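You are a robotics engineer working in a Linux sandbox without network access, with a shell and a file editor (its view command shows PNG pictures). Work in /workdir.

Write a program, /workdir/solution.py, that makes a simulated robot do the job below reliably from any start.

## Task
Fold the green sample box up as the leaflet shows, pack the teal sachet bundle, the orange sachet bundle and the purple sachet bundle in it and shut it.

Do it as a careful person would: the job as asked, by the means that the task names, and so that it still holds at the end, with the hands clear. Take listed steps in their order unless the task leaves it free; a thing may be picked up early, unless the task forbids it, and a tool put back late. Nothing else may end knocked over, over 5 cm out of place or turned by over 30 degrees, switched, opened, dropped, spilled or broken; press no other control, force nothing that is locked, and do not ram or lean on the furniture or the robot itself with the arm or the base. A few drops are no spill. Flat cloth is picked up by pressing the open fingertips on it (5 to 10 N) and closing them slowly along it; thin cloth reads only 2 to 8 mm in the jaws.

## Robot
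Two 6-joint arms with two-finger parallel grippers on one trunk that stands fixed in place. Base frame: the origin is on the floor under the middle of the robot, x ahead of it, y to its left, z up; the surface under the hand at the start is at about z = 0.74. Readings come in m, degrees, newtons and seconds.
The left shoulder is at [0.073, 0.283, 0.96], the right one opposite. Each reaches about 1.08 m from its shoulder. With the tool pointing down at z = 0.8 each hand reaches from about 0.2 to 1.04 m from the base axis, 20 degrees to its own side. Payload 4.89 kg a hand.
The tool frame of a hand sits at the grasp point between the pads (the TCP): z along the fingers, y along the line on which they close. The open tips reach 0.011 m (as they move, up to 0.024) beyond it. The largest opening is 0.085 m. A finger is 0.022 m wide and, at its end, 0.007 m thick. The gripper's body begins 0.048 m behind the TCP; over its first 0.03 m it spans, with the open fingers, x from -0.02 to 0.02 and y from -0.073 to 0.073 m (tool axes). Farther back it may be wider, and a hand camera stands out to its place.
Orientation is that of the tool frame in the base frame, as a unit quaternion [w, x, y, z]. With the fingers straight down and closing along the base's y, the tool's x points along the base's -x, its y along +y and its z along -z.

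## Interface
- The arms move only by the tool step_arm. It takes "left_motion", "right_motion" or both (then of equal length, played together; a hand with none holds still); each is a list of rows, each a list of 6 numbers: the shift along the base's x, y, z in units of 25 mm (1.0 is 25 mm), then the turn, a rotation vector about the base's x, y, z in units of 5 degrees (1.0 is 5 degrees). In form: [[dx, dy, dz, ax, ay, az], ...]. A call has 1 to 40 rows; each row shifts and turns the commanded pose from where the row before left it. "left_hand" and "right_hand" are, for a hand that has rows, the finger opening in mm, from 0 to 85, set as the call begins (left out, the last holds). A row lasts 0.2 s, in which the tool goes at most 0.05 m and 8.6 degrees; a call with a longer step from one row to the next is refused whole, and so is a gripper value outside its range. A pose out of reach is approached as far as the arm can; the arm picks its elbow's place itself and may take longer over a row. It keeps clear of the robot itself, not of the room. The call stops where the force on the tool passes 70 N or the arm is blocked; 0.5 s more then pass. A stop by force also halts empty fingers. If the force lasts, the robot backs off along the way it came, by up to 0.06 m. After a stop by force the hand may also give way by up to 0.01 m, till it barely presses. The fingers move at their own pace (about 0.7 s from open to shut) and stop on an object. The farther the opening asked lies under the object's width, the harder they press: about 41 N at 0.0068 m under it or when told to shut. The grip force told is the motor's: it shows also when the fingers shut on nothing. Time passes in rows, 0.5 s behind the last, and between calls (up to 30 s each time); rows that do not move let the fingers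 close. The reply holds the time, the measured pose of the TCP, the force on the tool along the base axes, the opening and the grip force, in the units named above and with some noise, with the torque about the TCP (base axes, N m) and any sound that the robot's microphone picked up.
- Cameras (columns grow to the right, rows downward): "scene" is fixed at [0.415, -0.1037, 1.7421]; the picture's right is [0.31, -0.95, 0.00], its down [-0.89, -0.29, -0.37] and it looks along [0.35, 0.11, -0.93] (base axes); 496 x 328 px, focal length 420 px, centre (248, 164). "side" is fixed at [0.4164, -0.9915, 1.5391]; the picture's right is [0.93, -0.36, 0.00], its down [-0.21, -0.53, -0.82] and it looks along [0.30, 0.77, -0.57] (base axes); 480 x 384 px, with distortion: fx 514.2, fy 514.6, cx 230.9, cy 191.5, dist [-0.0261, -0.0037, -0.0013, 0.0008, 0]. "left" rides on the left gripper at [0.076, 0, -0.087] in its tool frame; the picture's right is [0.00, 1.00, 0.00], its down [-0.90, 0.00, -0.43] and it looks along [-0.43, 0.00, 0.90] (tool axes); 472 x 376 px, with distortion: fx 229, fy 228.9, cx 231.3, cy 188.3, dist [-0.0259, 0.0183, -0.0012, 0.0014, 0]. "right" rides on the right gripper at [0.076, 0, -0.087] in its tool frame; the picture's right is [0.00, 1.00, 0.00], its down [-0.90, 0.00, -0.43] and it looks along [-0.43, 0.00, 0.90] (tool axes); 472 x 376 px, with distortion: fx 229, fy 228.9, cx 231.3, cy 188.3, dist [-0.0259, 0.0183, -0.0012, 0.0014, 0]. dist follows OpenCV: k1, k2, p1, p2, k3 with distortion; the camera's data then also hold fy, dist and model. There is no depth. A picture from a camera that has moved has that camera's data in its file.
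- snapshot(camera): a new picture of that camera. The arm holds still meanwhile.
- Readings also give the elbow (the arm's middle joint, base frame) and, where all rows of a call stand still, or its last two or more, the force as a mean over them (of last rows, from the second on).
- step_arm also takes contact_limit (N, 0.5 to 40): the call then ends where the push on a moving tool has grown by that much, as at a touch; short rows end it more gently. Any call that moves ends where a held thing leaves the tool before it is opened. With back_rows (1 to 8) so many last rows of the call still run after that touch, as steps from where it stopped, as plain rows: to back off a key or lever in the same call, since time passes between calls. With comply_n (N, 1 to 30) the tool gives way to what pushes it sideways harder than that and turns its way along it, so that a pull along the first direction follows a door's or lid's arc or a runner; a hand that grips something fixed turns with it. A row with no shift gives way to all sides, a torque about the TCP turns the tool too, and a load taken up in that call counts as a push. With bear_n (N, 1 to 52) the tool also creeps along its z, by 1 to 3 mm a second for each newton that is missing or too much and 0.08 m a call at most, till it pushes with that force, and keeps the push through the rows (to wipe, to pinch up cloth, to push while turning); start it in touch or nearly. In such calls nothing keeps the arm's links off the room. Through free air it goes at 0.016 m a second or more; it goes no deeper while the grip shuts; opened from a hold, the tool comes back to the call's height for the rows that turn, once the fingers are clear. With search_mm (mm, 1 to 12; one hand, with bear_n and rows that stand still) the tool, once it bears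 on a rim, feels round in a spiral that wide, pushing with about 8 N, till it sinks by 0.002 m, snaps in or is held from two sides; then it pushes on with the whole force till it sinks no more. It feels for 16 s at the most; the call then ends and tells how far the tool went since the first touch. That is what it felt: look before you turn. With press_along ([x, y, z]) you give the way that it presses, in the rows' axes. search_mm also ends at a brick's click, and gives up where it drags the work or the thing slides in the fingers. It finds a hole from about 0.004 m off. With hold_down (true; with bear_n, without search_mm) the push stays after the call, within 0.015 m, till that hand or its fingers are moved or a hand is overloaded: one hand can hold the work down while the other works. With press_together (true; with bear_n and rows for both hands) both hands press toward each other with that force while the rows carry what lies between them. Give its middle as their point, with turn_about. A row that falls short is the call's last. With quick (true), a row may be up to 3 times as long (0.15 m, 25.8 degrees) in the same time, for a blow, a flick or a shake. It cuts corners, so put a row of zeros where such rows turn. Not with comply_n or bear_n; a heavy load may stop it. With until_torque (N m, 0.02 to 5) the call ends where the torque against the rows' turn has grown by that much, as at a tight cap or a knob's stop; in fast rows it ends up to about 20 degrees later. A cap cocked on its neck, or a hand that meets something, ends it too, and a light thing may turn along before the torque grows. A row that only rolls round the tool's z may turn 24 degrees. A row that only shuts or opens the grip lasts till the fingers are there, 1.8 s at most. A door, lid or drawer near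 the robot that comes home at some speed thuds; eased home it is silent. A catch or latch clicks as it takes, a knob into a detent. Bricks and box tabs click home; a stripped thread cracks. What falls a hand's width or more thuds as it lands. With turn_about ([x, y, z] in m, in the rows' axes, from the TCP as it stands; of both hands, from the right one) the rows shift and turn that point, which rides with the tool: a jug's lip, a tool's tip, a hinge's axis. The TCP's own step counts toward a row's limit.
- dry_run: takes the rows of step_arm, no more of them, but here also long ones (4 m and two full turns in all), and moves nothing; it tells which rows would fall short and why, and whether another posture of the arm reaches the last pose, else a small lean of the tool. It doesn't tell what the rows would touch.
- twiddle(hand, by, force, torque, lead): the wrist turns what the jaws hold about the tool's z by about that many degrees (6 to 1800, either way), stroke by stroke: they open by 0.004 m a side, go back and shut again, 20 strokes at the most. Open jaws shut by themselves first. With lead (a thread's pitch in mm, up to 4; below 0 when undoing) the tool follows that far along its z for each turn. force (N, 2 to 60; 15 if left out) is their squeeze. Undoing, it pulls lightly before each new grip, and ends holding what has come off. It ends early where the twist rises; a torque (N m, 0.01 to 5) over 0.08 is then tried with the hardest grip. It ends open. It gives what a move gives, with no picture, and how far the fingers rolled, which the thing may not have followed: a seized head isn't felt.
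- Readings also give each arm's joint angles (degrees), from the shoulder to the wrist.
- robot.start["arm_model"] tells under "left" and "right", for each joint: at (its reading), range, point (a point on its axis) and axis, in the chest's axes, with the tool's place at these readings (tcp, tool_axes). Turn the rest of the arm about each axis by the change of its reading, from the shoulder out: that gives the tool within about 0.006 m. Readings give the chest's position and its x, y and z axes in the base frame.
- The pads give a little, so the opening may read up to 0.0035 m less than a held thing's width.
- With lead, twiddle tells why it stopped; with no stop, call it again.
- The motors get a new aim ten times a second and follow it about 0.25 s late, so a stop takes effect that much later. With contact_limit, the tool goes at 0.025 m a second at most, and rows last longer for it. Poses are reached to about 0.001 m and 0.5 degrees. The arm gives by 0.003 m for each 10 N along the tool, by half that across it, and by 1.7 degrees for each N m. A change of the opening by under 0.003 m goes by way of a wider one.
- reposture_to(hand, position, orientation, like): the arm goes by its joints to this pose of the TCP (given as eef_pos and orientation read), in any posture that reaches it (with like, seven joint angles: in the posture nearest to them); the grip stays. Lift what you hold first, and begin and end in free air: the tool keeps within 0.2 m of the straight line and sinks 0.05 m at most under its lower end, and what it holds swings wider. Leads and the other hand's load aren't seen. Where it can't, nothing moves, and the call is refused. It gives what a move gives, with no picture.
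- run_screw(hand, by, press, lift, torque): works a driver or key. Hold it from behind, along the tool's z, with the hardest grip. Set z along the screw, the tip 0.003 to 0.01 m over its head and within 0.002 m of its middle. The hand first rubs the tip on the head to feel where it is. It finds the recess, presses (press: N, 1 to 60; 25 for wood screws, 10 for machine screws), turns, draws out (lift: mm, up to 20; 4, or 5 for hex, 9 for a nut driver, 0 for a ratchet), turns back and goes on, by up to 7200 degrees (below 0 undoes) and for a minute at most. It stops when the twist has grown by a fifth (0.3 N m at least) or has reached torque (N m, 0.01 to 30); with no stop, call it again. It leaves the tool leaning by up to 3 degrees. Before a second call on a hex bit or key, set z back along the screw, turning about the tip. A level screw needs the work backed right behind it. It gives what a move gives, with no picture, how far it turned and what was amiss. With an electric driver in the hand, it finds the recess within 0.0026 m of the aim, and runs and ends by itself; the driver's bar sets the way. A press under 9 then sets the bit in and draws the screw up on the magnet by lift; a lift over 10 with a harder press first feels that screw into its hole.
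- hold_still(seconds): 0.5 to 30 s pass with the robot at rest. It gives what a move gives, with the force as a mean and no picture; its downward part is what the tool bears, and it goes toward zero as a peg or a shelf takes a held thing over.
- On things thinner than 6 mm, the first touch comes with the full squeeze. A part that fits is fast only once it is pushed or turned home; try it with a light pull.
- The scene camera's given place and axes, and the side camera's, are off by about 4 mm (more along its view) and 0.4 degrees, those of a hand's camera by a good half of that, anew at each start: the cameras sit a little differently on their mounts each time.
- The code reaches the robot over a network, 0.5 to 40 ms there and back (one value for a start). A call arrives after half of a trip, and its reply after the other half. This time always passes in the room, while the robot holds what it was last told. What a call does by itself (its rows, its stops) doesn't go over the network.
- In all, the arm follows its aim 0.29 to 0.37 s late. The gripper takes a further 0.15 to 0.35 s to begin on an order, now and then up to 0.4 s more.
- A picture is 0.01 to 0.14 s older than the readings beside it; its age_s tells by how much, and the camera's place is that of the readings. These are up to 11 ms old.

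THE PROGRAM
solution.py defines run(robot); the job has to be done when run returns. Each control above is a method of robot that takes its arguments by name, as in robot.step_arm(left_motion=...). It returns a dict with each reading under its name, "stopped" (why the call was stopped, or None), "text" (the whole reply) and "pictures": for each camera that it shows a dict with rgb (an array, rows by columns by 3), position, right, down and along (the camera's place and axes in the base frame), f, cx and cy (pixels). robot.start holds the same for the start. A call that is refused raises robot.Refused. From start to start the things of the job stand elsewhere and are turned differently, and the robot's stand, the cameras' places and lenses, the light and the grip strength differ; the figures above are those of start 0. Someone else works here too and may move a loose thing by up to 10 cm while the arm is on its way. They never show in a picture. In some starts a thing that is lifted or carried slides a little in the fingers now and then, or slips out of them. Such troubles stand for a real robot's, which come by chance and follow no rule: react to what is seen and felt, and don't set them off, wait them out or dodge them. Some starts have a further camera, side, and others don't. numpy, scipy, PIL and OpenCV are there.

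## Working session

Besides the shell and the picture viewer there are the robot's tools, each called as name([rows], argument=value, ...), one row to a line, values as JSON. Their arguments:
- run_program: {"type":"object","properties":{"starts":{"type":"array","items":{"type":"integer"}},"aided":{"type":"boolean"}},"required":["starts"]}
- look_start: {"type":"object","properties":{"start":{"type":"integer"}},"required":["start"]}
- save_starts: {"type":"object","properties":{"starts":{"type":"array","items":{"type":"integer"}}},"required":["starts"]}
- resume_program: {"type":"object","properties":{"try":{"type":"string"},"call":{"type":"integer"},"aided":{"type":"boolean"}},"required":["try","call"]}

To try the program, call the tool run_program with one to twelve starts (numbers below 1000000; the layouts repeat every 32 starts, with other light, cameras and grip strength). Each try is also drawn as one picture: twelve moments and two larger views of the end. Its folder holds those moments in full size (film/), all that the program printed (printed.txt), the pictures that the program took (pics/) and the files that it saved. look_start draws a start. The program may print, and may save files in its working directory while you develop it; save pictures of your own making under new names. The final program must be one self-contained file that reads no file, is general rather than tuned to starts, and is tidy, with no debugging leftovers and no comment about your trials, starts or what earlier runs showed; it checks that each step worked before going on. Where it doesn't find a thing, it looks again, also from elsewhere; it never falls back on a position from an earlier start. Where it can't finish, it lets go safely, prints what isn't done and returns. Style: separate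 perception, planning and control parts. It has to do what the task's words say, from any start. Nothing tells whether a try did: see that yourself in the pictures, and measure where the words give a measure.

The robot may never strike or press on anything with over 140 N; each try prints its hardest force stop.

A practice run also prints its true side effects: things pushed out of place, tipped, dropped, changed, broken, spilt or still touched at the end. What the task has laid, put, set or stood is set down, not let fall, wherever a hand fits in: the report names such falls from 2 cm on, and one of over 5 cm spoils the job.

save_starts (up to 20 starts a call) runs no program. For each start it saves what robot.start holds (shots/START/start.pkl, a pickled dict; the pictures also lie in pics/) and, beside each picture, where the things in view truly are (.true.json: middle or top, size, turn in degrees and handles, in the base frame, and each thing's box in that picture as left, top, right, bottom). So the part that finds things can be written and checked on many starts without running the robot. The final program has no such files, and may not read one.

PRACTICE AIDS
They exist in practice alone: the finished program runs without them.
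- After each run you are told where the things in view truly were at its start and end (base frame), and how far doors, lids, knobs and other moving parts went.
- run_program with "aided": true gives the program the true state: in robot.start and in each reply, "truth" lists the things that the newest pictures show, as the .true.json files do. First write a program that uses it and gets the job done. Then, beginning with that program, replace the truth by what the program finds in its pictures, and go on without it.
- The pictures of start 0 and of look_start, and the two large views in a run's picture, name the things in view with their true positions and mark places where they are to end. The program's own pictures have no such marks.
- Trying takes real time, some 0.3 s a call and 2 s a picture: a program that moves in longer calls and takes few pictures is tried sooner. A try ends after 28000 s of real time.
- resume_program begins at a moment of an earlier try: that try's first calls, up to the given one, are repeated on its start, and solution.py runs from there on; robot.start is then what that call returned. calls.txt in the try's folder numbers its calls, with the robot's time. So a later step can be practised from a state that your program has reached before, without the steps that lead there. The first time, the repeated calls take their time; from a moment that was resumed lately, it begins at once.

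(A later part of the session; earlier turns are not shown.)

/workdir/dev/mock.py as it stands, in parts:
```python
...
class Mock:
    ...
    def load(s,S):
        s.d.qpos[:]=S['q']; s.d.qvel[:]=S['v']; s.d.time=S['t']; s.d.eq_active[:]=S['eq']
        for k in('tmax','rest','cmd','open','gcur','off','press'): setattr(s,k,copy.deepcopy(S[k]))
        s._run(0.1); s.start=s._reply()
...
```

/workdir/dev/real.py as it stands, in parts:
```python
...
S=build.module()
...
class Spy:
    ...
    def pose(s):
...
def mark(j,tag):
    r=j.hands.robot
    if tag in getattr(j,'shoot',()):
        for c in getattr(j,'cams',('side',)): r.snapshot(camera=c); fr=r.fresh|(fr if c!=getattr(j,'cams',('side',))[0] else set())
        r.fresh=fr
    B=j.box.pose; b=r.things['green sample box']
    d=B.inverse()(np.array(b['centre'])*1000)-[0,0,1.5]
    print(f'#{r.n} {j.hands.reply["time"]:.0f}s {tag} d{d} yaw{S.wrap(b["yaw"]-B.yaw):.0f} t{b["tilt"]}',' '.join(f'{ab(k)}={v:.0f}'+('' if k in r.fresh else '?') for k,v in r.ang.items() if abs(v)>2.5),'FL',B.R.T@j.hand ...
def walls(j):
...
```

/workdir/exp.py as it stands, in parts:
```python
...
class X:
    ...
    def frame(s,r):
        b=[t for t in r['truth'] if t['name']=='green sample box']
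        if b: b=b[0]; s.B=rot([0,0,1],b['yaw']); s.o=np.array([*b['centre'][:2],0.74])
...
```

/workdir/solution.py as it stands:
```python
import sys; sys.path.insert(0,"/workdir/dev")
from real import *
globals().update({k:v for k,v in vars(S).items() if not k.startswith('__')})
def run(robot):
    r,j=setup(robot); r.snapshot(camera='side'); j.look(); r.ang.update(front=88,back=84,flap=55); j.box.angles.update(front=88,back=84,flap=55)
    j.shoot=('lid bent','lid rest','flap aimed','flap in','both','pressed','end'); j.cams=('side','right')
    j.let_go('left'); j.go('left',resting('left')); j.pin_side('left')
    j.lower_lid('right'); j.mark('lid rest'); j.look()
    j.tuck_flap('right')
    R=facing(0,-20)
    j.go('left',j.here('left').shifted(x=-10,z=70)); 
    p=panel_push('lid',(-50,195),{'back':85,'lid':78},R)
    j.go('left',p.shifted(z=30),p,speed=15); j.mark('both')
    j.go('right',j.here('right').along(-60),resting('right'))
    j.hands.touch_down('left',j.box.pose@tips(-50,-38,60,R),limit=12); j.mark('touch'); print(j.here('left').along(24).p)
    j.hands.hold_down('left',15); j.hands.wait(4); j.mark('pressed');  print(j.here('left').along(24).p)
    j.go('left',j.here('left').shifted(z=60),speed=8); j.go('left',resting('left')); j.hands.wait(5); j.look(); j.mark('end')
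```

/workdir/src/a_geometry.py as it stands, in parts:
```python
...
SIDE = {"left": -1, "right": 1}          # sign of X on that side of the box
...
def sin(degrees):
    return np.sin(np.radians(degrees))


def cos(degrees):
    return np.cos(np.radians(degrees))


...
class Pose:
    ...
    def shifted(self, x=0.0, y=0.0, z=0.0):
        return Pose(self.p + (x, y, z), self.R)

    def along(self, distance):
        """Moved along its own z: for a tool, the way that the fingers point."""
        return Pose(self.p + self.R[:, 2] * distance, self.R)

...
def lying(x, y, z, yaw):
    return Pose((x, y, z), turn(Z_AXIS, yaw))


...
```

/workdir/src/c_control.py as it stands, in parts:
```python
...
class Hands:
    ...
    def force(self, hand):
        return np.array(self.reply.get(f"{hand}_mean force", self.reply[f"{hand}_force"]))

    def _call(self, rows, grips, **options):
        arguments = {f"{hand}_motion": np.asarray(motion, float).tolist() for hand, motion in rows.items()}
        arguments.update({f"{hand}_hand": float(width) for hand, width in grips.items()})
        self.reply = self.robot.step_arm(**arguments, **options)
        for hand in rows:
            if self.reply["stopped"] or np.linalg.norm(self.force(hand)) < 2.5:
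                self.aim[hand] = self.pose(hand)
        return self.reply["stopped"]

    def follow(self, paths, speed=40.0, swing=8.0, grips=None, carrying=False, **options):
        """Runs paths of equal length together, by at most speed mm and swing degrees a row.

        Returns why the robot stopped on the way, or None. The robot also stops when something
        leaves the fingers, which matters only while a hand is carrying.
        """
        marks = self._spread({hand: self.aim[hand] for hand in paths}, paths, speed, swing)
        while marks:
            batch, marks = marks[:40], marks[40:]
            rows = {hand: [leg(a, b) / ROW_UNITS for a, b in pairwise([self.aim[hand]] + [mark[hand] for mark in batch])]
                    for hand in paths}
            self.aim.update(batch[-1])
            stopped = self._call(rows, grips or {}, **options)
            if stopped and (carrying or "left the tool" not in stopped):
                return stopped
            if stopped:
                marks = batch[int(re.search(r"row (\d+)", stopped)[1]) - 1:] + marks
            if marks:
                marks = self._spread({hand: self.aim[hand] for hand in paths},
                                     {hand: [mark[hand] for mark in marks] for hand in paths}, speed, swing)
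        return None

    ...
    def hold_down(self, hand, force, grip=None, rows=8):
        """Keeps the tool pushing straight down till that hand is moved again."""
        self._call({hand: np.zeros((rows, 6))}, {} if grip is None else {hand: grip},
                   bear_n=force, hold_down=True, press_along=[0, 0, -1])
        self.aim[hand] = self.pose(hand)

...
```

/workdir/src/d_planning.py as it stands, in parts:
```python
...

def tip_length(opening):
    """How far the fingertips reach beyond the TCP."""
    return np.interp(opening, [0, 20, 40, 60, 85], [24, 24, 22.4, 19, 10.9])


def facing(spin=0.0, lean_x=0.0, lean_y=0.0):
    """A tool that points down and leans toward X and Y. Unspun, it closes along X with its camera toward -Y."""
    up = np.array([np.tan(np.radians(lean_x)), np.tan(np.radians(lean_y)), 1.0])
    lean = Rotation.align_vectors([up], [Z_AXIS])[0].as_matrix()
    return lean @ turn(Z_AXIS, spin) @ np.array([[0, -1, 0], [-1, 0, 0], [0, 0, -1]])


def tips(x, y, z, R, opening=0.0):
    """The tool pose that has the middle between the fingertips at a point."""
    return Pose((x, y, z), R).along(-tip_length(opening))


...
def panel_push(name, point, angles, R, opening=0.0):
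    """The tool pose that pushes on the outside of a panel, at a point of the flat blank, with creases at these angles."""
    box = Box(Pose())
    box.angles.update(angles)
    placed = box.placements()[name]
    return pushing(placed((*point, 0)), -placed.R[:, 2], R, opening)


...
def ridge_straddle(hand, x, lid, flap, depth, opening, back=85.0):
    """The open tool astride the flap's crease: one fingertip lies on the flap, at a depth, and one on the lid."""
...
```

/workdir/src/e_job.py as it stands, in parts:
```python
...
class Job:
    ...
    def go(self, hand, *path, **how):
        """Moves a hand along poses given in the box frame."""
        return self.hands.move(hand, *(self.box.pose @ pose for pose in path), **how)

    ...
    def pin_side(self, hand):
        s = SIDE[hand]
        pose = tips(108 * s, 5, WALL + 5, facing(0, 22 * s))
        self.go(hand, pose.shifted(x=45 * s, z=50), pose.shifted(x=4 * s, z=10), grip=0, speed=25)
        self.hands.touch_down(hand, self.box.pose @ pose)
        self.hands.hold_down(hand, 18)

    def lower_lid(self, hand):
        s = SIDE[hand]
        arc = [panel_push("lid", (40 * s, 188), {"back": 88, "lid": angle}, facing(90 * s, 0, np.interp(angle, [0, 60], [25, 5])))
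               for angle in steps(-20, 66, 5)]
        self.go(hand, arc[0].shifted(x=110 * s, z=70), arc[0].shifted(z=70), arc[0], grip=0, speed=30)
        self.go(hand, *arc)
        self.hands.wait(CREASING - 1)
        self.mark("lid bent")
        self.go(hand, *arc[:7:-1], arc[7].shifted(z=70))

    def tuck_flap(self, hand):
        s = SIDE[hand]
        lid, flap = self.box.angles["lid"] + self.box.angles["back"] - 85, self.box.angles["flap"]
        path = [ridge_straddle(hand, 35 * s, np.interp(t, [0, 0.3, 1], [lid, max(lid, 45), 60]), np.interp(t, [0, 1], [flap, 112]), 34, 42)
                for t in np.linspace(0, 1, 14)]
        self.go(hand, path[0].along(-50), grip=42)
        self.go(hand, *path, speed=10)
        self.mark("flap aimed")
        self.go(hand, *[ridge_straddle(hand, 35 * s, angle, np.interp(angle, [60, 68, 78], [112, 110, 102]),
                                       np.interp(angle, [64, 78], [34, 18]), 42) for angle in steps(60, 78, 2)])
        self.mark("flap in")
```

resume_program(try="029_start22", call=195, aided=true)

```text
start 22: the program ran to its end; ended at 456 s after 40 calls; force stops 1, the hardest at 83 N; side effects: none; picture: runs/030_start22/film.png
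truly, at the start (base frame, m): green sample box middle [0.752, -0.021, 0.741], turned -67.0 degrees; teal sachet bundle middle [0.996, 0.259, 0.751], turned 124.0 degrees; green sample box inside top [0.756, -0.02, 0.743], turned -67.0 degrees; orange sachet bundle middle [0.826, 0.293, 0.751], turned -156.0 degrees; purple sachet bundle middle [0.91, -0.363, 0.751], turned 117.0 degrees; green sample box left inner wall middle [0.675, 0.16, 0.741], turned to 0.0 degrees (shut 90.0, open 0.0); green sample box left wall top middle [0.686, 0.132, 0.741], turned to 0.0 degrees (shut 90.0, open 0.0); green sample box left front ear middle [0.631, 0.065, 0.741], turned to -0.0 degrees (shut 90.0, open 0.0); green sample box left outer wall middle [0.698, 0.104, 0.741], turned to -0.0 degrees (shut 90.0, open 0.0); green sample box left back ear middle [0.773, 0.126, 0.741], turned to 0.0 degrees (shut 90.0, open 0.0); green sample box right front ear middle [0.731, -0.169, 0.741], turned to -0.0 degrees (shut 90.0, open 0.0); green sample box right inner wall middle [0.829, -0.202, 0.741], turned to 0.0 degrees (shut 90.0, open 0.0); green sample box right wall top middle [0.818, -0.175, 0.741], turned to 0.0 degrees (shut 90.0, open 0.0); green sample box right outer wall middle [0.805, -0.146, 0.741], turned to -0.0 degrees (shut 90.0, open 0.0); green sample box left lid wing middle [0.85, 0.148, 0.741], turned to 0.0 degrees (shut 90.0, open 0.0); green sample box front wall middle [0.679, -0.052, 0.741], turned to 0.0 degrees (shut 90.0, open 0.0)
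truly, at the end (base frame, m): green sample box middle [0.825, 0.131, 0.808], turned -133.0 degrees; teal sachet bundle middle [0.996, 0.259, 0.751], turned 124.0 degrees; green sample box inside top [0.826, 0.131, 0.803], turned -133.0 degrees; orange sachet bundle middle [0.826, 0.294, 0.751], turned -157.0 degrees; purple sachet bundle middle [0.91, -0.363, 0.751], turned 117.0 degrees; green sample box front wall middle [0.851, 0.106, 0.857], turned to 83.6 degrees (shut 90.0, open 0.0); green sample box right front ear middle [0.778, 0.031, 0.834], turned to 89.4 degrees (shut 90.0, open 0.0); green sample box left front ear middle [0.921, 0.185, 0.834], turned to 89.4 degrees (shut 90.0, open 0.0); green sample box right outer wall middle [0.771, 0.033, 0.803], turned to 89.4 degrees (shut 90.0, open 0.0); green sample box left inner wall middle [0.915, 0.186, 0.803], turned to 88.7 degrees (shut 90.0, open 0.0); green sample box left outer wall middle [0.919, 0.192, 0.803], turned to 89.4 degrees (shut 90.0, open 0.0); green sample box back wall middle [0.838, 0.119, 0.749], turned to 83.7 degrees (shut 90.0, open 0.0); green sample box left wall top middle [0.936, 0.171, 0.798], turned to 90.5 degrees (shut 90.0, open 0.0); green sample box right lid wing middle [0.826, -0.006, 0.761], turned to 83.2 degrees (shut 90.0, open 0.0); green sample box lid middle [0.894, 0.067, 0.741], turned to 16.3 degrees (shut 90.0, open 0.0); green sample box left lid wing middle [0.961, 0.139, 0.761], turned to 84.7 degrees (shut 90.0, open 0.0)
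truly, parts that move: green sample box left inner wall turns from 90 (shut) to 0 (open) degrees: 0 at the start, 0 to 88.7 on the way, 88.7 at the end; green sample box left wall top turns from 90 (shut) to 0 (open) degrees: 0 at the start, 0 to 94.9 on the way, 90.5 at the end; green sample box left front ear turns from 90 (shut) to 0 (open) degrees: -0 at the start, -0 to 89.4 on the way, 89.4 at the end; green sample box left outer wall turns from 90 (shut) to 0 (open) degrees: -0 at the start, -0 to 89.6 on the way, 89.4 at the end; green sample box left back ear turns from 90 (shut) to 0 (open) degrees: 0 at the start, 0 to 0 on the way, 0 at the end; green sample box right front ear turns from 90 (shut) to 0 (open) degrees: -0 at the start, -0 to 89.4 on the way, 89.4 at the end; green sample box right inner wall turns from 90 (shut) to 0 (open) degrees: 0 at the start, 0 to 88.8 on the way, 88.8 at the end; green sample box right wall top turns from 90 (shut) to 0 (open) degrees: 0 at the start, 0 to 94.2 on the way, 90.5 at the end
   TEXT right hand out of reach, approached as far as the arm can: row 12 (row 12: joint 3 at its end (1 is at the shoulder); short by 0.008 m and 4.0 degrees)
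   TEXT right hand out of reach, approached as far as the arm can: row 1 (row 1: joint 3 at its end (1 is at the shoulder); short by 0.012 m and 1.0 degrees)
#13 423s lid bent d[-0.1  0.7  0.5] yaw-0 t1 front=88 back=84 flap=55 lfe=89 lo=89 lt=92 li=87 lw=85 rfe=89? ro=89? rt=92 ri=87? rw=84 FL [ 0.4 -1.5 17. ] FR [ 0.1 -0.  -0.1]
   STOP stopped in row 5 (right hand): the force on the tool passed its limit at 83 N (the readings are from after the stop); the commanded pose is now the measured one
#16 424s lid rest d[-28.1  -2.7  -0.5] yaw-6 t0 front=88 back=84 flap=59 lfe=89 lo=90 lt=91 li=88 lw=86 rfe=89? ro=89? rt=92 ri=87? rw=74 FL [-0.9 -0.2  3.5] FR [ 0.7  0.3 -0.4]
   TEXT right hand out of reach, approached as far as the arm can: row 3 (row 3: joint 3 at its end (1 is at the shoulder); short by 0.01 m and 4.0 degrees)
   TEXT right hand out of reach, approached as far as the arm can: row 1 (row 1: joint 3 at its end (1 is at the shoulder); short by 0.009 m and 5.0 degrees)
#21 426s flap aimed d[-10.5  19.5  -0.5] yaw13 t0 front=88 back=84 flap=58 lfe=89 lo=89 lt=91 li=88 lw=85 rfe=89? ro=89? rt=92 ri=87? rw=76 FL [-0.1 -0.1 -1.2] FR [-0.8 -1.4  0.2]
#24 430s flap in d[-63.1  36.    8.5] yaw-16 t4 front=84 back=84? lid=40 flap=58? lfe=89 lo=89 lt=91 li=88 lw=85 rfe=89 ro=89 rt=91 ri=88 rw=84 FL [-25.3   8.9  -2.5] FR [ 28.2 -13.9  27.2]
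#28 433s both d[-106.8  123.6   66.5] yaw-38 t100 front=84 back=84 lid=16 flap=40? lfe=89 lo=89 lt=91? li=89 lw=85? rfe=89 rbe=89 ro=89 rt=90 ri=89 rw=83 FL [-1.1  0.9  2.1] FR [ 1.2 -1.9 -1.4]
#30 440s touch d[-106.8  123.6   66.5] yaw-38 t100 front=84 back=84 lid=16 flap=40? lfe=89 lo=89 lt=91? li=89 lw=85? rfe=89 rbe=89? ro=89 rt=90 ri=89 rw=83 FL [-0.6 -0.5  0. ] FR [-0.1 -0.3  0.5]
[-50.6 -37.2  51.1]
#34 447s pressed d[-106.8  123.6   66.5] yaw-38 t100 front=84 back=84 lid=16 flap=40? lfe=89 lo=89 lt=91? li=89 lw=85? rfe=89 rbe=89? ro=89 rt=90 ri=89 rw=83 FL [-0.6 -3.5 12.3] FR [-0.  -0.1 -0.1]
[-50.7 -37.3   4.6]
#40 456s end d[ 0.   0.  66.5] yaw0 t100 front=84 back=84 lid=16 flap=40? lfe=89 lo=89 lt=90 li=89 lw=85 rfe=89 rbe=89? ro=89 rt=90? ri=89? rw=83 FL [ 0.1 -0.   0.1] FR [-0.  -0.   0.1]
```

```bash
cd /workdir; python3 - <<'E'
import pickle,numpy as np
np.set_printoptions(precision=4,suppress=True,linewidth=200)
for k in (0,22):
    s=pickle.load(open(f'shots/{k}/start.pkl','rb'))
    m=s['arm_model']['right']
    print(type(m), m if not isinstance(m,dict) else {a:(b if a!='joints' else '') for a,b in m.items()})
    if k==0:
        for j in m.get('joints',[]): print(j)
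    print([ (k2,s[k2]) for k2 in s if 'chest' in k2])
E
```

```text
<class 'dict'> {'at': [-0.71, 14.61, 0.0, 93.09, 107.7, 90.0, -0.71], 'range': [[-170.0, 170.0], [-95.0, 112.0], [0.0, 0.0], [2.0, 164.0], [-66.0, 273.0], [-170.0, 170.0], [-175.0, 175.0]], 'point': [[0.06, -0.42, 0.0], [0.0617, -0.282, 0.0], [0.0617, -0.282, 0.0], [0.1673, -0.4143, 0.4113], [0.5407, -0.4189, 0.2921], [0.5423, -0.2919, 0.2921], [0.6423, -0.2932, 0.1921]], 'axis': [[0.0, 0.0, 1.0], [0.0124, 0.9999, 0.0], [0.0, 0.0, 0.0], [0.0124, 0.9999, 0.0], [-0.0124, -0.9999, 0.0], [-0.9999, 0.0124, 0.0001], [-0.0001, 0.0, -1.0]], 'slides': [False, False, False, False, False, False, False], 'tcp': [0.6423, -0.2932, 0.05], 'tool_axes': [[-1.0, 0.0, 0.0001], [0.0, 1.0, 0.0], [-0.0001, 0.0, -1.0]]}
[('chest position', [0.0001, -0.0, 0.9602]), ('chest axes', [[1.0, 0.0, 0.0], [0.0, 1.0, 0.0], [0.0, 0.0, 1.0]])]
<class 'dict'> {'at': [-4.88, 16.25, 0.0, 80.79, 97.04, 90.0, -4.87], 'range': [[-170.0, 170.0], [-95.0, 112.0], [0.0, 0.0], [2.0, 164.0], [-66.0, 273.0], [-170.0, 170.0], [-175.0, 175.0]], 'point': [[0.06, -0.42, 0.0], [0.0717, -0.2825, 0.0], [0.0717, -0.2825, 0.0], [0.1791, -0.4231, 0.408], [0.5668, -0.4562, 0.36], [0.5776, -0.3297, 0.36], [0.6772, -0.3382, 0.26]], 'axis': [[0.0, 0.0, 1.0], [0.085, 0.9964, 0.0], [0.0, 0.0, 0.0], [0.085, 0.9964, 0.0], [-0.085, -0.9964, 0.0], [-0.9964, 0.085, 0.0001], [-0.0001, 0.0, -1.0]], 'slides': [False, False, False, False, False, False, False], 'tcp': [0.6772, -0.3382, 0.1179], 'tool_axes': [[-1.0, 0.0, 0.0001], [0.0, 1.0, 0.0], [-0.0001, 0.0, -1.0]]}
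[('chest position', [-0.0, -0.0, 0.9601]), ('chest axes', [[1.0, 0.0, 0.0], [0.0, 1.0, 0.0], [0.0, 0.0, 1.0]])]
```

```bash
cd /workdir; python3 - <<'E'
p='src/d_planning.py'; s=open(p).read()
s=s.replace('''def tip_length(''','''def spare_reach(hand, pose):
    """How much further the arm could stretch when its tool has this pose in the base frame."""
    s = SIDE[hand]
    wrist = pose.p - 242 * pose.R[:, 2] - (60, -420 * s, 960)
    heading = np.degrees(np.arctan2(wrist[1], wrist[0]) - s * np.arcsin(134 / np.hypot(*wrist[:2])))
    across = np.array([-sin(heading), cos(heading), 0])
    offset = np.cross(pose.R[:, 2], across)
    return 815 - np.linalg.norm(wrist - 134 * s * across - 100 * offset / np.linalg.norm(offset))


def tip_length(''',1)
open(p,'w').write(s)
p='src/a_geometry.py'; s=open(p).read()
s+='''

class Mishap(Exception):
    """A step went otherwise than planned and has to be looked at."""
'''
open(p,'w').write(s)
p='src/c_control.py'; s=open(p).read()
s=s.replace('''        return self.reply["stopped"]

''','''        stopped = self.reply["stopped"]
        if "out of reach" in self.reply["text"] or stopped and not re.search("as much as was asked|left the tool", stopped):
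            self.aim.update({hand: self.pose(hand) for hand in rows})
            raise Mishap(stopped or "an arm fell short of its pose")
        return stopped

''',1)
s=s.replace('''        while marks:
''','''        self.spare = min(getattr(self, "spare", 999), *(spare_reach(hand, mark[hand]) for mark in marks for hand in paths))
        if any(spare_reach(hand, mark[hand]) < 0 for mark in marks for hand in paths):
            raise Mishap("a pose is out of reach")
        while marks:
''',1)
open(p,'w').write(s)
p='src/e_job.py'; s=open(p).read()
s=s.replace('''facing(90 * s, 0, np.interp(angle, [0, 60], [25, 5])))''','''facing(0, 30 * s))''').replace('''panel_push("lid", (40 * s, 188)''','''panel_push("lid", (40 * s, 190)''')
s=s.replace('''arc[0].shifted(x=110 * s, z=70), arc[0].shifted(z=70), arc[0], grip=0''','''arc[0].shifted(x=130 * s, z=40), arc[0].shifted(x=30 * s, z=25), arc[0], grip=0''')
open(p,'w').write(s)
p='dev/real.py'; s=open(p).read()
s=s.replace("""'FR',B.R.T@j.hands.force('right'))""","""'FR',B.R.T@j.hands.force('right'),f"sp{getattr(j.hands,'spare',999):.0f}"); j.hands.spare=999""")
open(p,'w').write(s)
E
cd dev; python3 - <<'E'
from mk import *
B=S.lying(696,7,740,-89)
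print(S.spare_reach('right',B@S.panel_push("lid", (40, 188), {"back": 88, "lid": -20}, S.facing(90, 0, 25)).shifted(z=70)))
for e in (560,625,680):
  B=S.lying(e+70,0,740,-90)
  print(e,S.spare_reach('right',B@S.panel_push("lid", (40, 190), {"back": 88, "lid": -20}, S.facing(0,30)).shifted(x=30,z=25)),[round(S.spare_reach('right',B@S.ridge_straddle('right',35,l,f,34,42).along(-50))) for l,f in((25,55),(35,55),(45,80),(60,112))])
E
```

```text
-50.12108763831566
560 205.2786883365966 [55, 117, 242, 302]
625 143.8761228240371 [-1, 63, 191, 251]
680 91.47360088939922 [-49, 16, 146, 207]
```

resume_program(try="029_start22", call=195, aided=true)

```text
start 22: the program ran to its end; ended at 469 s after 41 calls; force stops 0; side effects: none; picture: runs/031_start22/film.png
truly, at the start (base frame, m): green sample box middle [0.752, -0.021, 0.741], turned -67.0 degrees; teal sachet bundle middle [0.996, 0.259, 0.751], turned 124.0 degrees; green sample box inside top [0.756, -0.02, 0.743], turned -67.0 degrees; orange sachet bundle middle [0.826, 0.293, 0.751], turned -156.0 degrees; purple sachet bundle middle [0.91, -0.363, 0.751], turned 117.0 degrees; green sample box left inner wall middle [0.675, 0.16, 0.741], turned to 0.0 degrees (shut 90.0, open 0.0); green sample box left wall top middle [0.686, 0.132, 0.741], turned to 0.0 degrees (shut 90.0, open 0.0); green sample box left front ear middle [0.631, 0.065, 0.741], turned to -0.0 degrees (shut 90.0, open 0.0); green sample box left outer wall middle [0.698, 0.104, 0.741], turned to -0.0 degrees (shut 90.0, open 0.0); green sample box left back ear middle [0.773, 0.126, 0.741], turned to 0.0 degrees (shut 90.0, open 0.0); green sample box right front ear middle [0.731, -0.169, 0.741], turned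 to -0.0 degrees (shut 90.0, open 0.0); green sample box right inner wall middle [0.829, -0.202, 0.741], turned to 0.0 degrees (shut 90.0, open 0.0); green sample box right wall top middle [0.818, -0.175, 0.741], turned to 0.0 degrees (shut 90.0, open 0.0); green sample box right outer wall middle [0.805, -0.146, 0.741], turned to -0.0 degrees (shut 90.0, open 0.0); green sample box left lid wing middle [0.85, 0.148, 0.741], turned to 0.0 degrees (shut 90.0, open 0.0); green sample box front wall middle [0.679, -0.052, 0.741], turned to 0.0 degrees (shut 90.0, open 0.0)
truly, at the end (base frame, m): green sample box middle [0.641, 0.01, 0.741], turned -130.0 degrees; teal sachet bundle middle [0.996, 0.259, 0.751], turned 124.0 degrees; orange sachet bundle middle [0.826, 0.293, 0.751], turned -156.0 degrees; purple sachet bundle middle [0.91, -0.363, 0.751], turned 117.0 degrees; green sample box right wall top middle [0.573, -0.071, 0.796], turned to 91.6 degrees (shut 90.0, open 0.0); green sample box left lid wing middle [0.716, 0.096, 0.807], turned to -32.2 degrees (shut 90.0, open 0.0); green sample box left wall top middle [0.71, 0.09, 0.797], turned to 89.7 degrees (shut 90.0, open 0.0); green sample box right outer wall middle [0.571, -0.073, 0.769], turned to 89.5 degrees (shut 90.0, open 0.0); green sample box right lid wing middle [0.579, -0.065, 0.777], turned to 88.7 degrees (shut 90.0, open 0.0); green sample box right front ear middle [0.549, -0.05, 0.77], turned to 89.4 degrees (shut 90.0, open 0.0); green sample box right inner wall middle [0.576, -0.068, 0.77], turned to 87.7 degrees (shut 90.0, open 0.0); green sample box left front ear middle [0.685, 0.11, 0.77], turned to 89.4 degrees (shut 90.0, open 0.0); green sample box left outer wall middle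 [0.712, 0.092, 0.769], turned to 89.4 degrees (shut 90.0, open 0.0); green sample box left inner wall middle [0.707, 0.087, 0.77], turned to 89.6 degrees (shut 90.0, open 0.0); green sample box lid middle [0.643, 0.009, 0.797], turned to 89.7 degrees (shut 90.0, open 0.0); green sample box tuck flap middle [0.604, 0.041, 0.773], turned to 89.0 degrees (shut 90.0, open 0.0)
truly, parts that move: green sample box left inner wall turns from 90 (shut) to 0 (open) degrees: 0 at the start, 0 to 89.6 on the way, 89.6 at the end; green sample box left wall top turns from 90 (shut) to 0 (open) degrees: 0 at the start, 0 to 92.9 on the way, 89.7 at the end; green sample box left front ear turns from 90 (shut) to 0 (open) degrees: -0 at the start, -0 to 89.4 on the way, 89.4 at the end; green sample box left outer wall turns from 90 (shut) to 0 (open) degrees: -0 at the start, -0 to 89.5 on the way, 89.4 at the end; green sample box left back ear turns from 90 (shut) to 0 (open) degrees: 0 at the start, 0 to 89.4 on the way, 89.4 at the end; green sample box right front ear turns from 90 (shut) to 0 (open) degrees: -0 at the start, -0 to 89.4 on the way, 89.4 at the end; green sample box right inner wall turns from 90 (shut) to 0 (open) degrees: 0 at the start, 0 to 87.7 on the way, 87.7 at the end; green sample box right wall top turns from 90 (shut) to 0 (open) degrees: 0 at the start, 0 to 92.4 on the way, 91.6 at the end
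#13 426s lid bent d[-12.3 -60.1   0.5] yaw-34 t0 front=88? back=86 lid=4 flap=55 lfe=89 lbe=89 lo=89 lt=92 li=87 lw=59 rfe=89? rbe=89 ro=89? rt=92 ri=87? rw=84 FL [-0.3 -1.4 17.3] FR [0.4 0.9 0.6] sp133
#16 430s lid rest d[-12.3 -60.1   0.5] yaw-34 t1 front=88 back=86 flap=55 lfe=89 lbe=89? lo=90 lt=92 li=87 lw=64 rfe=89? rbe=89? ro=89? rt=92 ri=87? rw=84 FL [-1.4 -1.2 18.4] FR [0.5 0.2 0.3] sp156
#21 438s flap aimed d[ 3.9  5.8 -0.5] yaw-6 t0 front=88 back=86? lid=59 flap=110 lfe=89 lbe=89? lo=90 lt=91 li=88 lw=-62 rfe=89? rbe=89? ro=89? rt=92 ri=88 rw=88 FL [-5.  -2.7  5.8] FR [ 3.2 -1.5  2.9] sp27
   STOP stopped in row 10 (right hand): the held thing left the tool; the commanded pose is now the measured one
#25 442s flap in d[ 8.2 12.1 -0.5] yaw-10 t0 front=84 back=86? lid=73 flap=95 lfe=89 lbe=89? lo=90 lt=90 li=90 lw=-66 rfe=89 rbe=89? ro=89? rt=92 ri=88? rw=88 FL [-2.1 -1.6  1.2] FR [ 2.1 -2.3  8.3] sp250
#29 445s both d[ 7.7 12.9  0.5] yaw-10 t1 front=84 back=86? lid=76 flap=94 lfe=89 lbe=89? lo=90? lt=90 li=90 lw=-20 rfe=89 rbe=89? ro=89? rt=92 ri=88 rw=88 FL [-0.6  2.1  3.4] FR [ 2.  -4.5  0.7] sp214
#31 452s touch d[ 6.5 11.  10.5] yaw-10 t12 front=84 back=89 lid=94 flap=85 lfe=89 lbe=89? lo=89 lt=90 li=90 lw=-59 rfe=89? rbe=89? ro=89? rt=92 ri=88? rw=89 FL [-1.9  1.4  3.4] FR [-0.4 -0.  -0.2] sp223
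[-48.1 -33.8  57.1]
#35 459s pressed d[ 7.  10.2  6.5] yaw-10 t8 front=84 back=90 lid=93 flap=86 lfe=89 lbe=89? lo=89 lt=90 li=90 lw=-59 rfe=89? rbe=89? ro=89? rt=92 ri=88? rw=89 FL [ 1.3  2.6 14.9] FR [0.  0.1 0. ] sp999
[-47.9 -31.1  55.9]
#41 469s end d[-0.  -0.5 -0.5] yaw0 t0 front=84? back=90? lid=90 flap=89 lfe=89 lbe=89? lo=89 lt=90 li=90 lw=-32 rfe=89 rbe=89? ro=90 rt=92 ri=88 rw=89 FL [-0.  0. -0.] FR [-0.1  0.1  0. ] sp198
```

```bash
cd /workdir; python3 - <<'E'
p='src/e_job.py'; s=open(p).read()
s=s.replace('''tips(108 * s, 5, WALL + 5, facing(0, 22 * s))''','''tips(107 * s, 0, WALL + 5, facing(0, 28 * s))''').replace("self.hands.hold_down(hand, 18)","self.hands.hold_down(hand, 33)")
s=s.replace('''panel_push("lid", (40 * s, 190)''','''panel_push("lid", (-10 * s, 190)''').replace("ridge_straddle(hand, 35 * s,","ridge_straddle(hand, 0,")
s=s.replace('''        self.go(hand, path[0].along(-50), grip=42)''','''        self.go(hand, path[0].along(-40), grip=42)''')
open(p,'w').write(s)
E
sed -i "s/j.tuck_flap('right')/j.box.angles['flap']=55; j.tuck_flap('right')/; s/(-50,195)/(-55,195)/" solution.py
```

```text
(no output)
```

resume_program(try="029_start22", call=195, aided=true)

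```text
start 22: the program crashed; ended at 448 s after 26 calls; force stops 0; side effects: sample on the floor; picture: runs/032_start22/film.png
truly, at the start (base frame, m): green sample box middle [0.752, -0.021, 0.741], turned -67.0 degrees; teal sachet bundle middle [0.996, 0.259, 0.751], turned 124.0 degrees; green sample box inside top [0.756, -0.02, 0.743], turned -67.0 degrees; orange sachet bundle middle [0.826, 0.293, 0.751], turned -156.0 degrees; purple sachet bundle middle [0.91, -0.363, 0.751], turned 117.0 degrees; green sample box left inner wall middle [0.675, 0.16, 0.741], turned to 0.0 degrees (shut 90.0, open 0.0); green sample box left wall top middle [0.686, 0.132, 0.741], turned to 0.0 degrees (shut 90.0, open 0.0); green sample box left front ear middle [0.631, 0.065, 0.741], turned to -0.0 degrees (shut 90.0, open 0.0); green sample box left outer wall middle [0.698, 0.104, 0.741], turned to -0.0 degrees (shut 90.0, open 0.0); green sample box left back ear middle [0.773, 0.126, 0.741], turned to 0.0 degrees (shut 90.0, open 0.0); green sample box right front ear middle [0.731, -0.169, 0.741], turned to -0.0 degrees (shut 90.0, open 0.0); green sample box right inner wall middle [0.829, -0.202, 0.741], turned to 0.0 degrees (shut 90.0, open 0.0); green sample box right wall top middle [0.818, -0.175, 0.741], turned to 0.0 degrees (shut 90.0, open 0.0); green sample box right outer wall middle [0.805, -0.146, 0.741], turned to -0.0 degrees (shut 90.0, open 0.0); green sample box left lid wing middle [0.85, 0.148, 0.741], turned to 0.0 degrees (shut 90.0, open 0.0); green sample box front wall middle [0.679, -0.052, 0.741], turned to 0.0 degrees (shut 90.0, open 0.0)
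truly, at the end (base frame, m): green sample box middle [0.525, -0.137, 0.053], turned 95.0 degrees; teal sachet bundle middle [0.996, 0.259, 0.751], turned 124.0 degrees; green sample box inside top [0.523, -0.137, 0.049], turned 95.0 degrees; orange sachet bundle middle [0.826, 0.293, 0.751], turned -156.0 degrees; purple sachet bundle middle [0.91, -0.363, 0.751], turned 117.0 degrees
truly, parts that move: green sample box left inner wall turns from 90 (shut) to 0 (open) degrees: 0 at the start, 0 to 87 on the way, 87 at the end; green sample box left wall top turns from 90 (shut) to 0 (open) degrees: 0 at the start, 0 to 92.9 on the way, 92.3 at the end; green sample box left front ear turns from 90 (shut) to 0 (open) degrees: -0 at the start, -0 to 89.4 on the way, 89.4 at the end; green sample box left outer wall turns from 90 (shut) to 0 (open) degrees: -0 at the start, -0 to 89.5 on the way, 89.5 at the end; green sample box left back ear turns from 90 (shut) to 0 (open) degrees: 0 at the start, 0 to 89.4 on the way, 89.4 at the end; green sample box right front ear turns from 90 (shut) to 0 (open) degrees: -0 at the start, -0 to 89.4 on the way, 89.4 at the end; green sample box right inner wall turns from 90 (shut) to 0 (open) degrees: 0 at the start, 0 to 86.9 on the way, 86.9 at the end; green sample box right wall top turns from 90 (shut) to 0 (open) degrees: 0 at the start, 0 to 92.4 on the way, 92.4 at the end
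   TEXT heard: thud
#13 427s lid bent d[ 140.3 -174.3 -688.5] yaw-176 t89 front=88? back=84? flap=55? lfe=89? lbe=89? lo=90? lt=92? li=87? lw=85? rfe=89? ro=89? rt=92? ri=87? rw=84? FL [-0.1 -0.1  0. ] FR [-0.1 -0.  -0.1] sp117
#16 430s lid rest d[ 140.3 -174.3 -688.5] yaw-176 t89 front=88? back=84? flap=55? lfe=89? lbe=89? lo=90? lt=92? li=87? lw=85? rfe=89? ro=89? rt=92? ri=87? rw=84? FL [0.8 0.2 0. ] FR [-0.4  0.6 -0.4] sp139
#21 440s flap aimed d[   0.     0.  -688.5] yaw0 t89 front=88? back=84? flap=55? lfe=89? lbe=89? lo=90? lt=92? li=87? lw=85? rfe=89? ro=89? rt=92? ri=87? rw=84? FL [ 0.9 -1.1 -0.3] FR [ 0.1 -0.4 -0.1] sp191
#24 443s flap in d[   0.     0.  -688.5] yaw0 t89 front=88? back=84? flap=55? lfe=89? lbe=89? lo=90? lt=92? li=87? lw=85? rfe=89? ro=89? rt=92? ri=87? rw=84? FL [ 0.5 -0.7 -0.1] FR [-1.2  0.1  0.2] sp257
   TEXT left hand out of reach, approached as far as the arm can: row 15 (row 15: the arm would meet the other arm; short by 0.01 m and 5.0 degrees)
Traceback (most recent call last):
  File "solution.py", line 13, in run
    j.go('left',p.shifted(z=30),p,speed=15); j.mark('both')
    ~~~~^^^^^^^^^^^^^^^^^^^^^^^^^^^^^^^^^^^
  File "/workdir/src/e_job.py", line 16, in go
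    return self.hands.move(hand, *(self.box.pose @ pose for pose in path), **how)
           ~~~~~~~~~~~~~~~^^^^^^^^^^^^^^^^^^^^^^^^^^^^^^^^^^^^^^^^^^^^^^^^^^^^^^^
  File "/workdir/src/c_control.py", line 87, in move
    return self.follow({hand: list(path)}, grips=None if grip is None else {hand: grip}, **how)
           ~~~~~~~~~~~^^^^^^^^^^^^^^^^^^^^^^^^^^^^^^^^^^^^^^^^^^^^^^^^^^^^^^^^^^^^^^^^^^^^^^^^^
  File "/workdir/src/c_control.py", line 63, in follow
    stopped = self._call(rows, grips or {}, **options)
  File "/workdir/src/c_control.py", line 45, in _call
    raise Mishap(stopped or "an arm fell short of its pose")
sol.Mishap: an arm fell short of its pose
```

```bash
cd /workdir; ls; ls src dev runs | head -100; wc -l src/*.py; ls runs/032_start22 runs/032_start22/film; cat runs/032_start22/printed.txt
```

```text
__pycache__
dev
exp.py
lib0.py
pics
runs
shots
solution.py
src
start0
dev:
__pycache__
a.png
b.png
build.py
crop.py
last.sh
mk.py
mock.py
real.py
s0_left.png
s0_right.png
s0_scene.png
s0_side.png
sheet.py
st_S1.pkl
st_S2.pkl
st_S3.pkl
st_S4.pkl
vis.py

runs:
003_start0
004_start0
005_start0
006_start0
007_start0
008_start0
009_start0
010_start0
011_start0
012_start0
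013_start0
014_start0
015_start0
016_start0
017_start22
018_start22
019_start22
020_start22
021_start22
022_start22
023_start22
024_start22
025_start22
026_start22
027_start22
028_start22
029_start22
030_start22
031_start22
032_start22

src:
a_geometry.py
c_control.py
d_planning.py
e_job.py
  151 src/a_geometry.py
  103 src/c_control.py
   85 src/d_planning.py
  240 src/e_job.py
  579 total
runs/032_start22:
calls.txt
film
film.png
pics
printed.txt
solution.py

runs/032_start22/film:
00_403s.png
01_403s.png
02_403s.png
03_403s.png
04_403s.png
05_427s.png
06_427s.png
07_430s.png
08_430s.png
09_430s.png
10_448s.png
11_448s.png
   TEXT heard: thud
#13 427s lid bent d[ 140.3 -174.3 -688.5] yaw-176 t89 front=88? back=84? flap=55? lfe=89? lbe=89? lo=90? lt=92? li=87? lw=85? rfe=89? ro=89? rt=92? ri=87? rw=84? FL [-0.1 -0.1  0. ] FR [-0.1 -0.  -0.1] sp117
#16 430s lid rest d[ 140.3 -174.3 -688.5] yaw-176 t89 front=88? back=84? flap=55? lfe=89? lbe=89? lo=90? lt=92? li=87? lw=85? rfe=89? ro=89? rt=92? ri=87? rw=84? FL [0.8 0.2 0. ] FR [-0.4  0.6 -0.4] sp139
#21 440s flap aimed d[   0.     0.  -688.5] yaw0 t89 front=88? back=84? flap=55? lfe=89? lbe=89? lo=90? lt=92? li=87? lw=85? rfe=89? ro=89? rt=92? ri=87? rw=84? FL [ 0.9 -1.1 -0.3] FR [ 0.1 -0.4 -0.1] sp191
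#24 443s flap in d[   0.     0.  -688.5] yaw0 t89 front=88? back=84? flap=55? lfe=89? lbe=89? lo=90? lt=92? li=87? lw=85? rfe=89? ro=89? rt=92? ri=87? rw=84? FL [ 0.5 -0.7 -0.1] FR [-1.2  0.1  0.2] sp257
   TEXT left hand out of reach, approached as far as the arm can: row 15 (row 15: the arm would meet the other arm; short by 0.01 m and 5.0 degrees)
Traceback (most recent call last):
  File "solution.py", line 13, in run
    j.go('left',p.shifted(z=30),p,speed=15); j.mark('both')
    ~~~~^^^^^^^^^^^^^^^^^^^^^^^^^^^^^^^^^^^
  File "/workdir/src/e_job.py", line 16, in go
    return self.hands.move(hand, *(self.box.pose @ pose for pose in path), **how)
           ~~~~~~~~~~~~~~~^^^^^^^^^^^^^^^^^^^^^^^^^^^^^^^^^^^^^^^^^^^^^^^^^^^^^^^
  File "/workdir/src/c_control.py", line 87, in move
    return self.follow({hand: list(path)}, grips=None if grip is None else {hand: grip}, **how)
           ~~~~~~~~~~~^^^^^^^^^^^^^^^^^^^^^^^^^^^^^^^^^^^^^^^^^^^^^^^^^^^^^^^^^^^^^^^^^^^^^^^^^
  File "/workdir/src/c_control.py", line 63, in follow
    stopped = self._call(rows, grips or {}, **options)
  File "/workdir/src/c_control.py", line 45, in _call
    raise Mishap(stopped or "an arm fell short of its pose")
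sol.Mishap: an arm fell short of its pose
```

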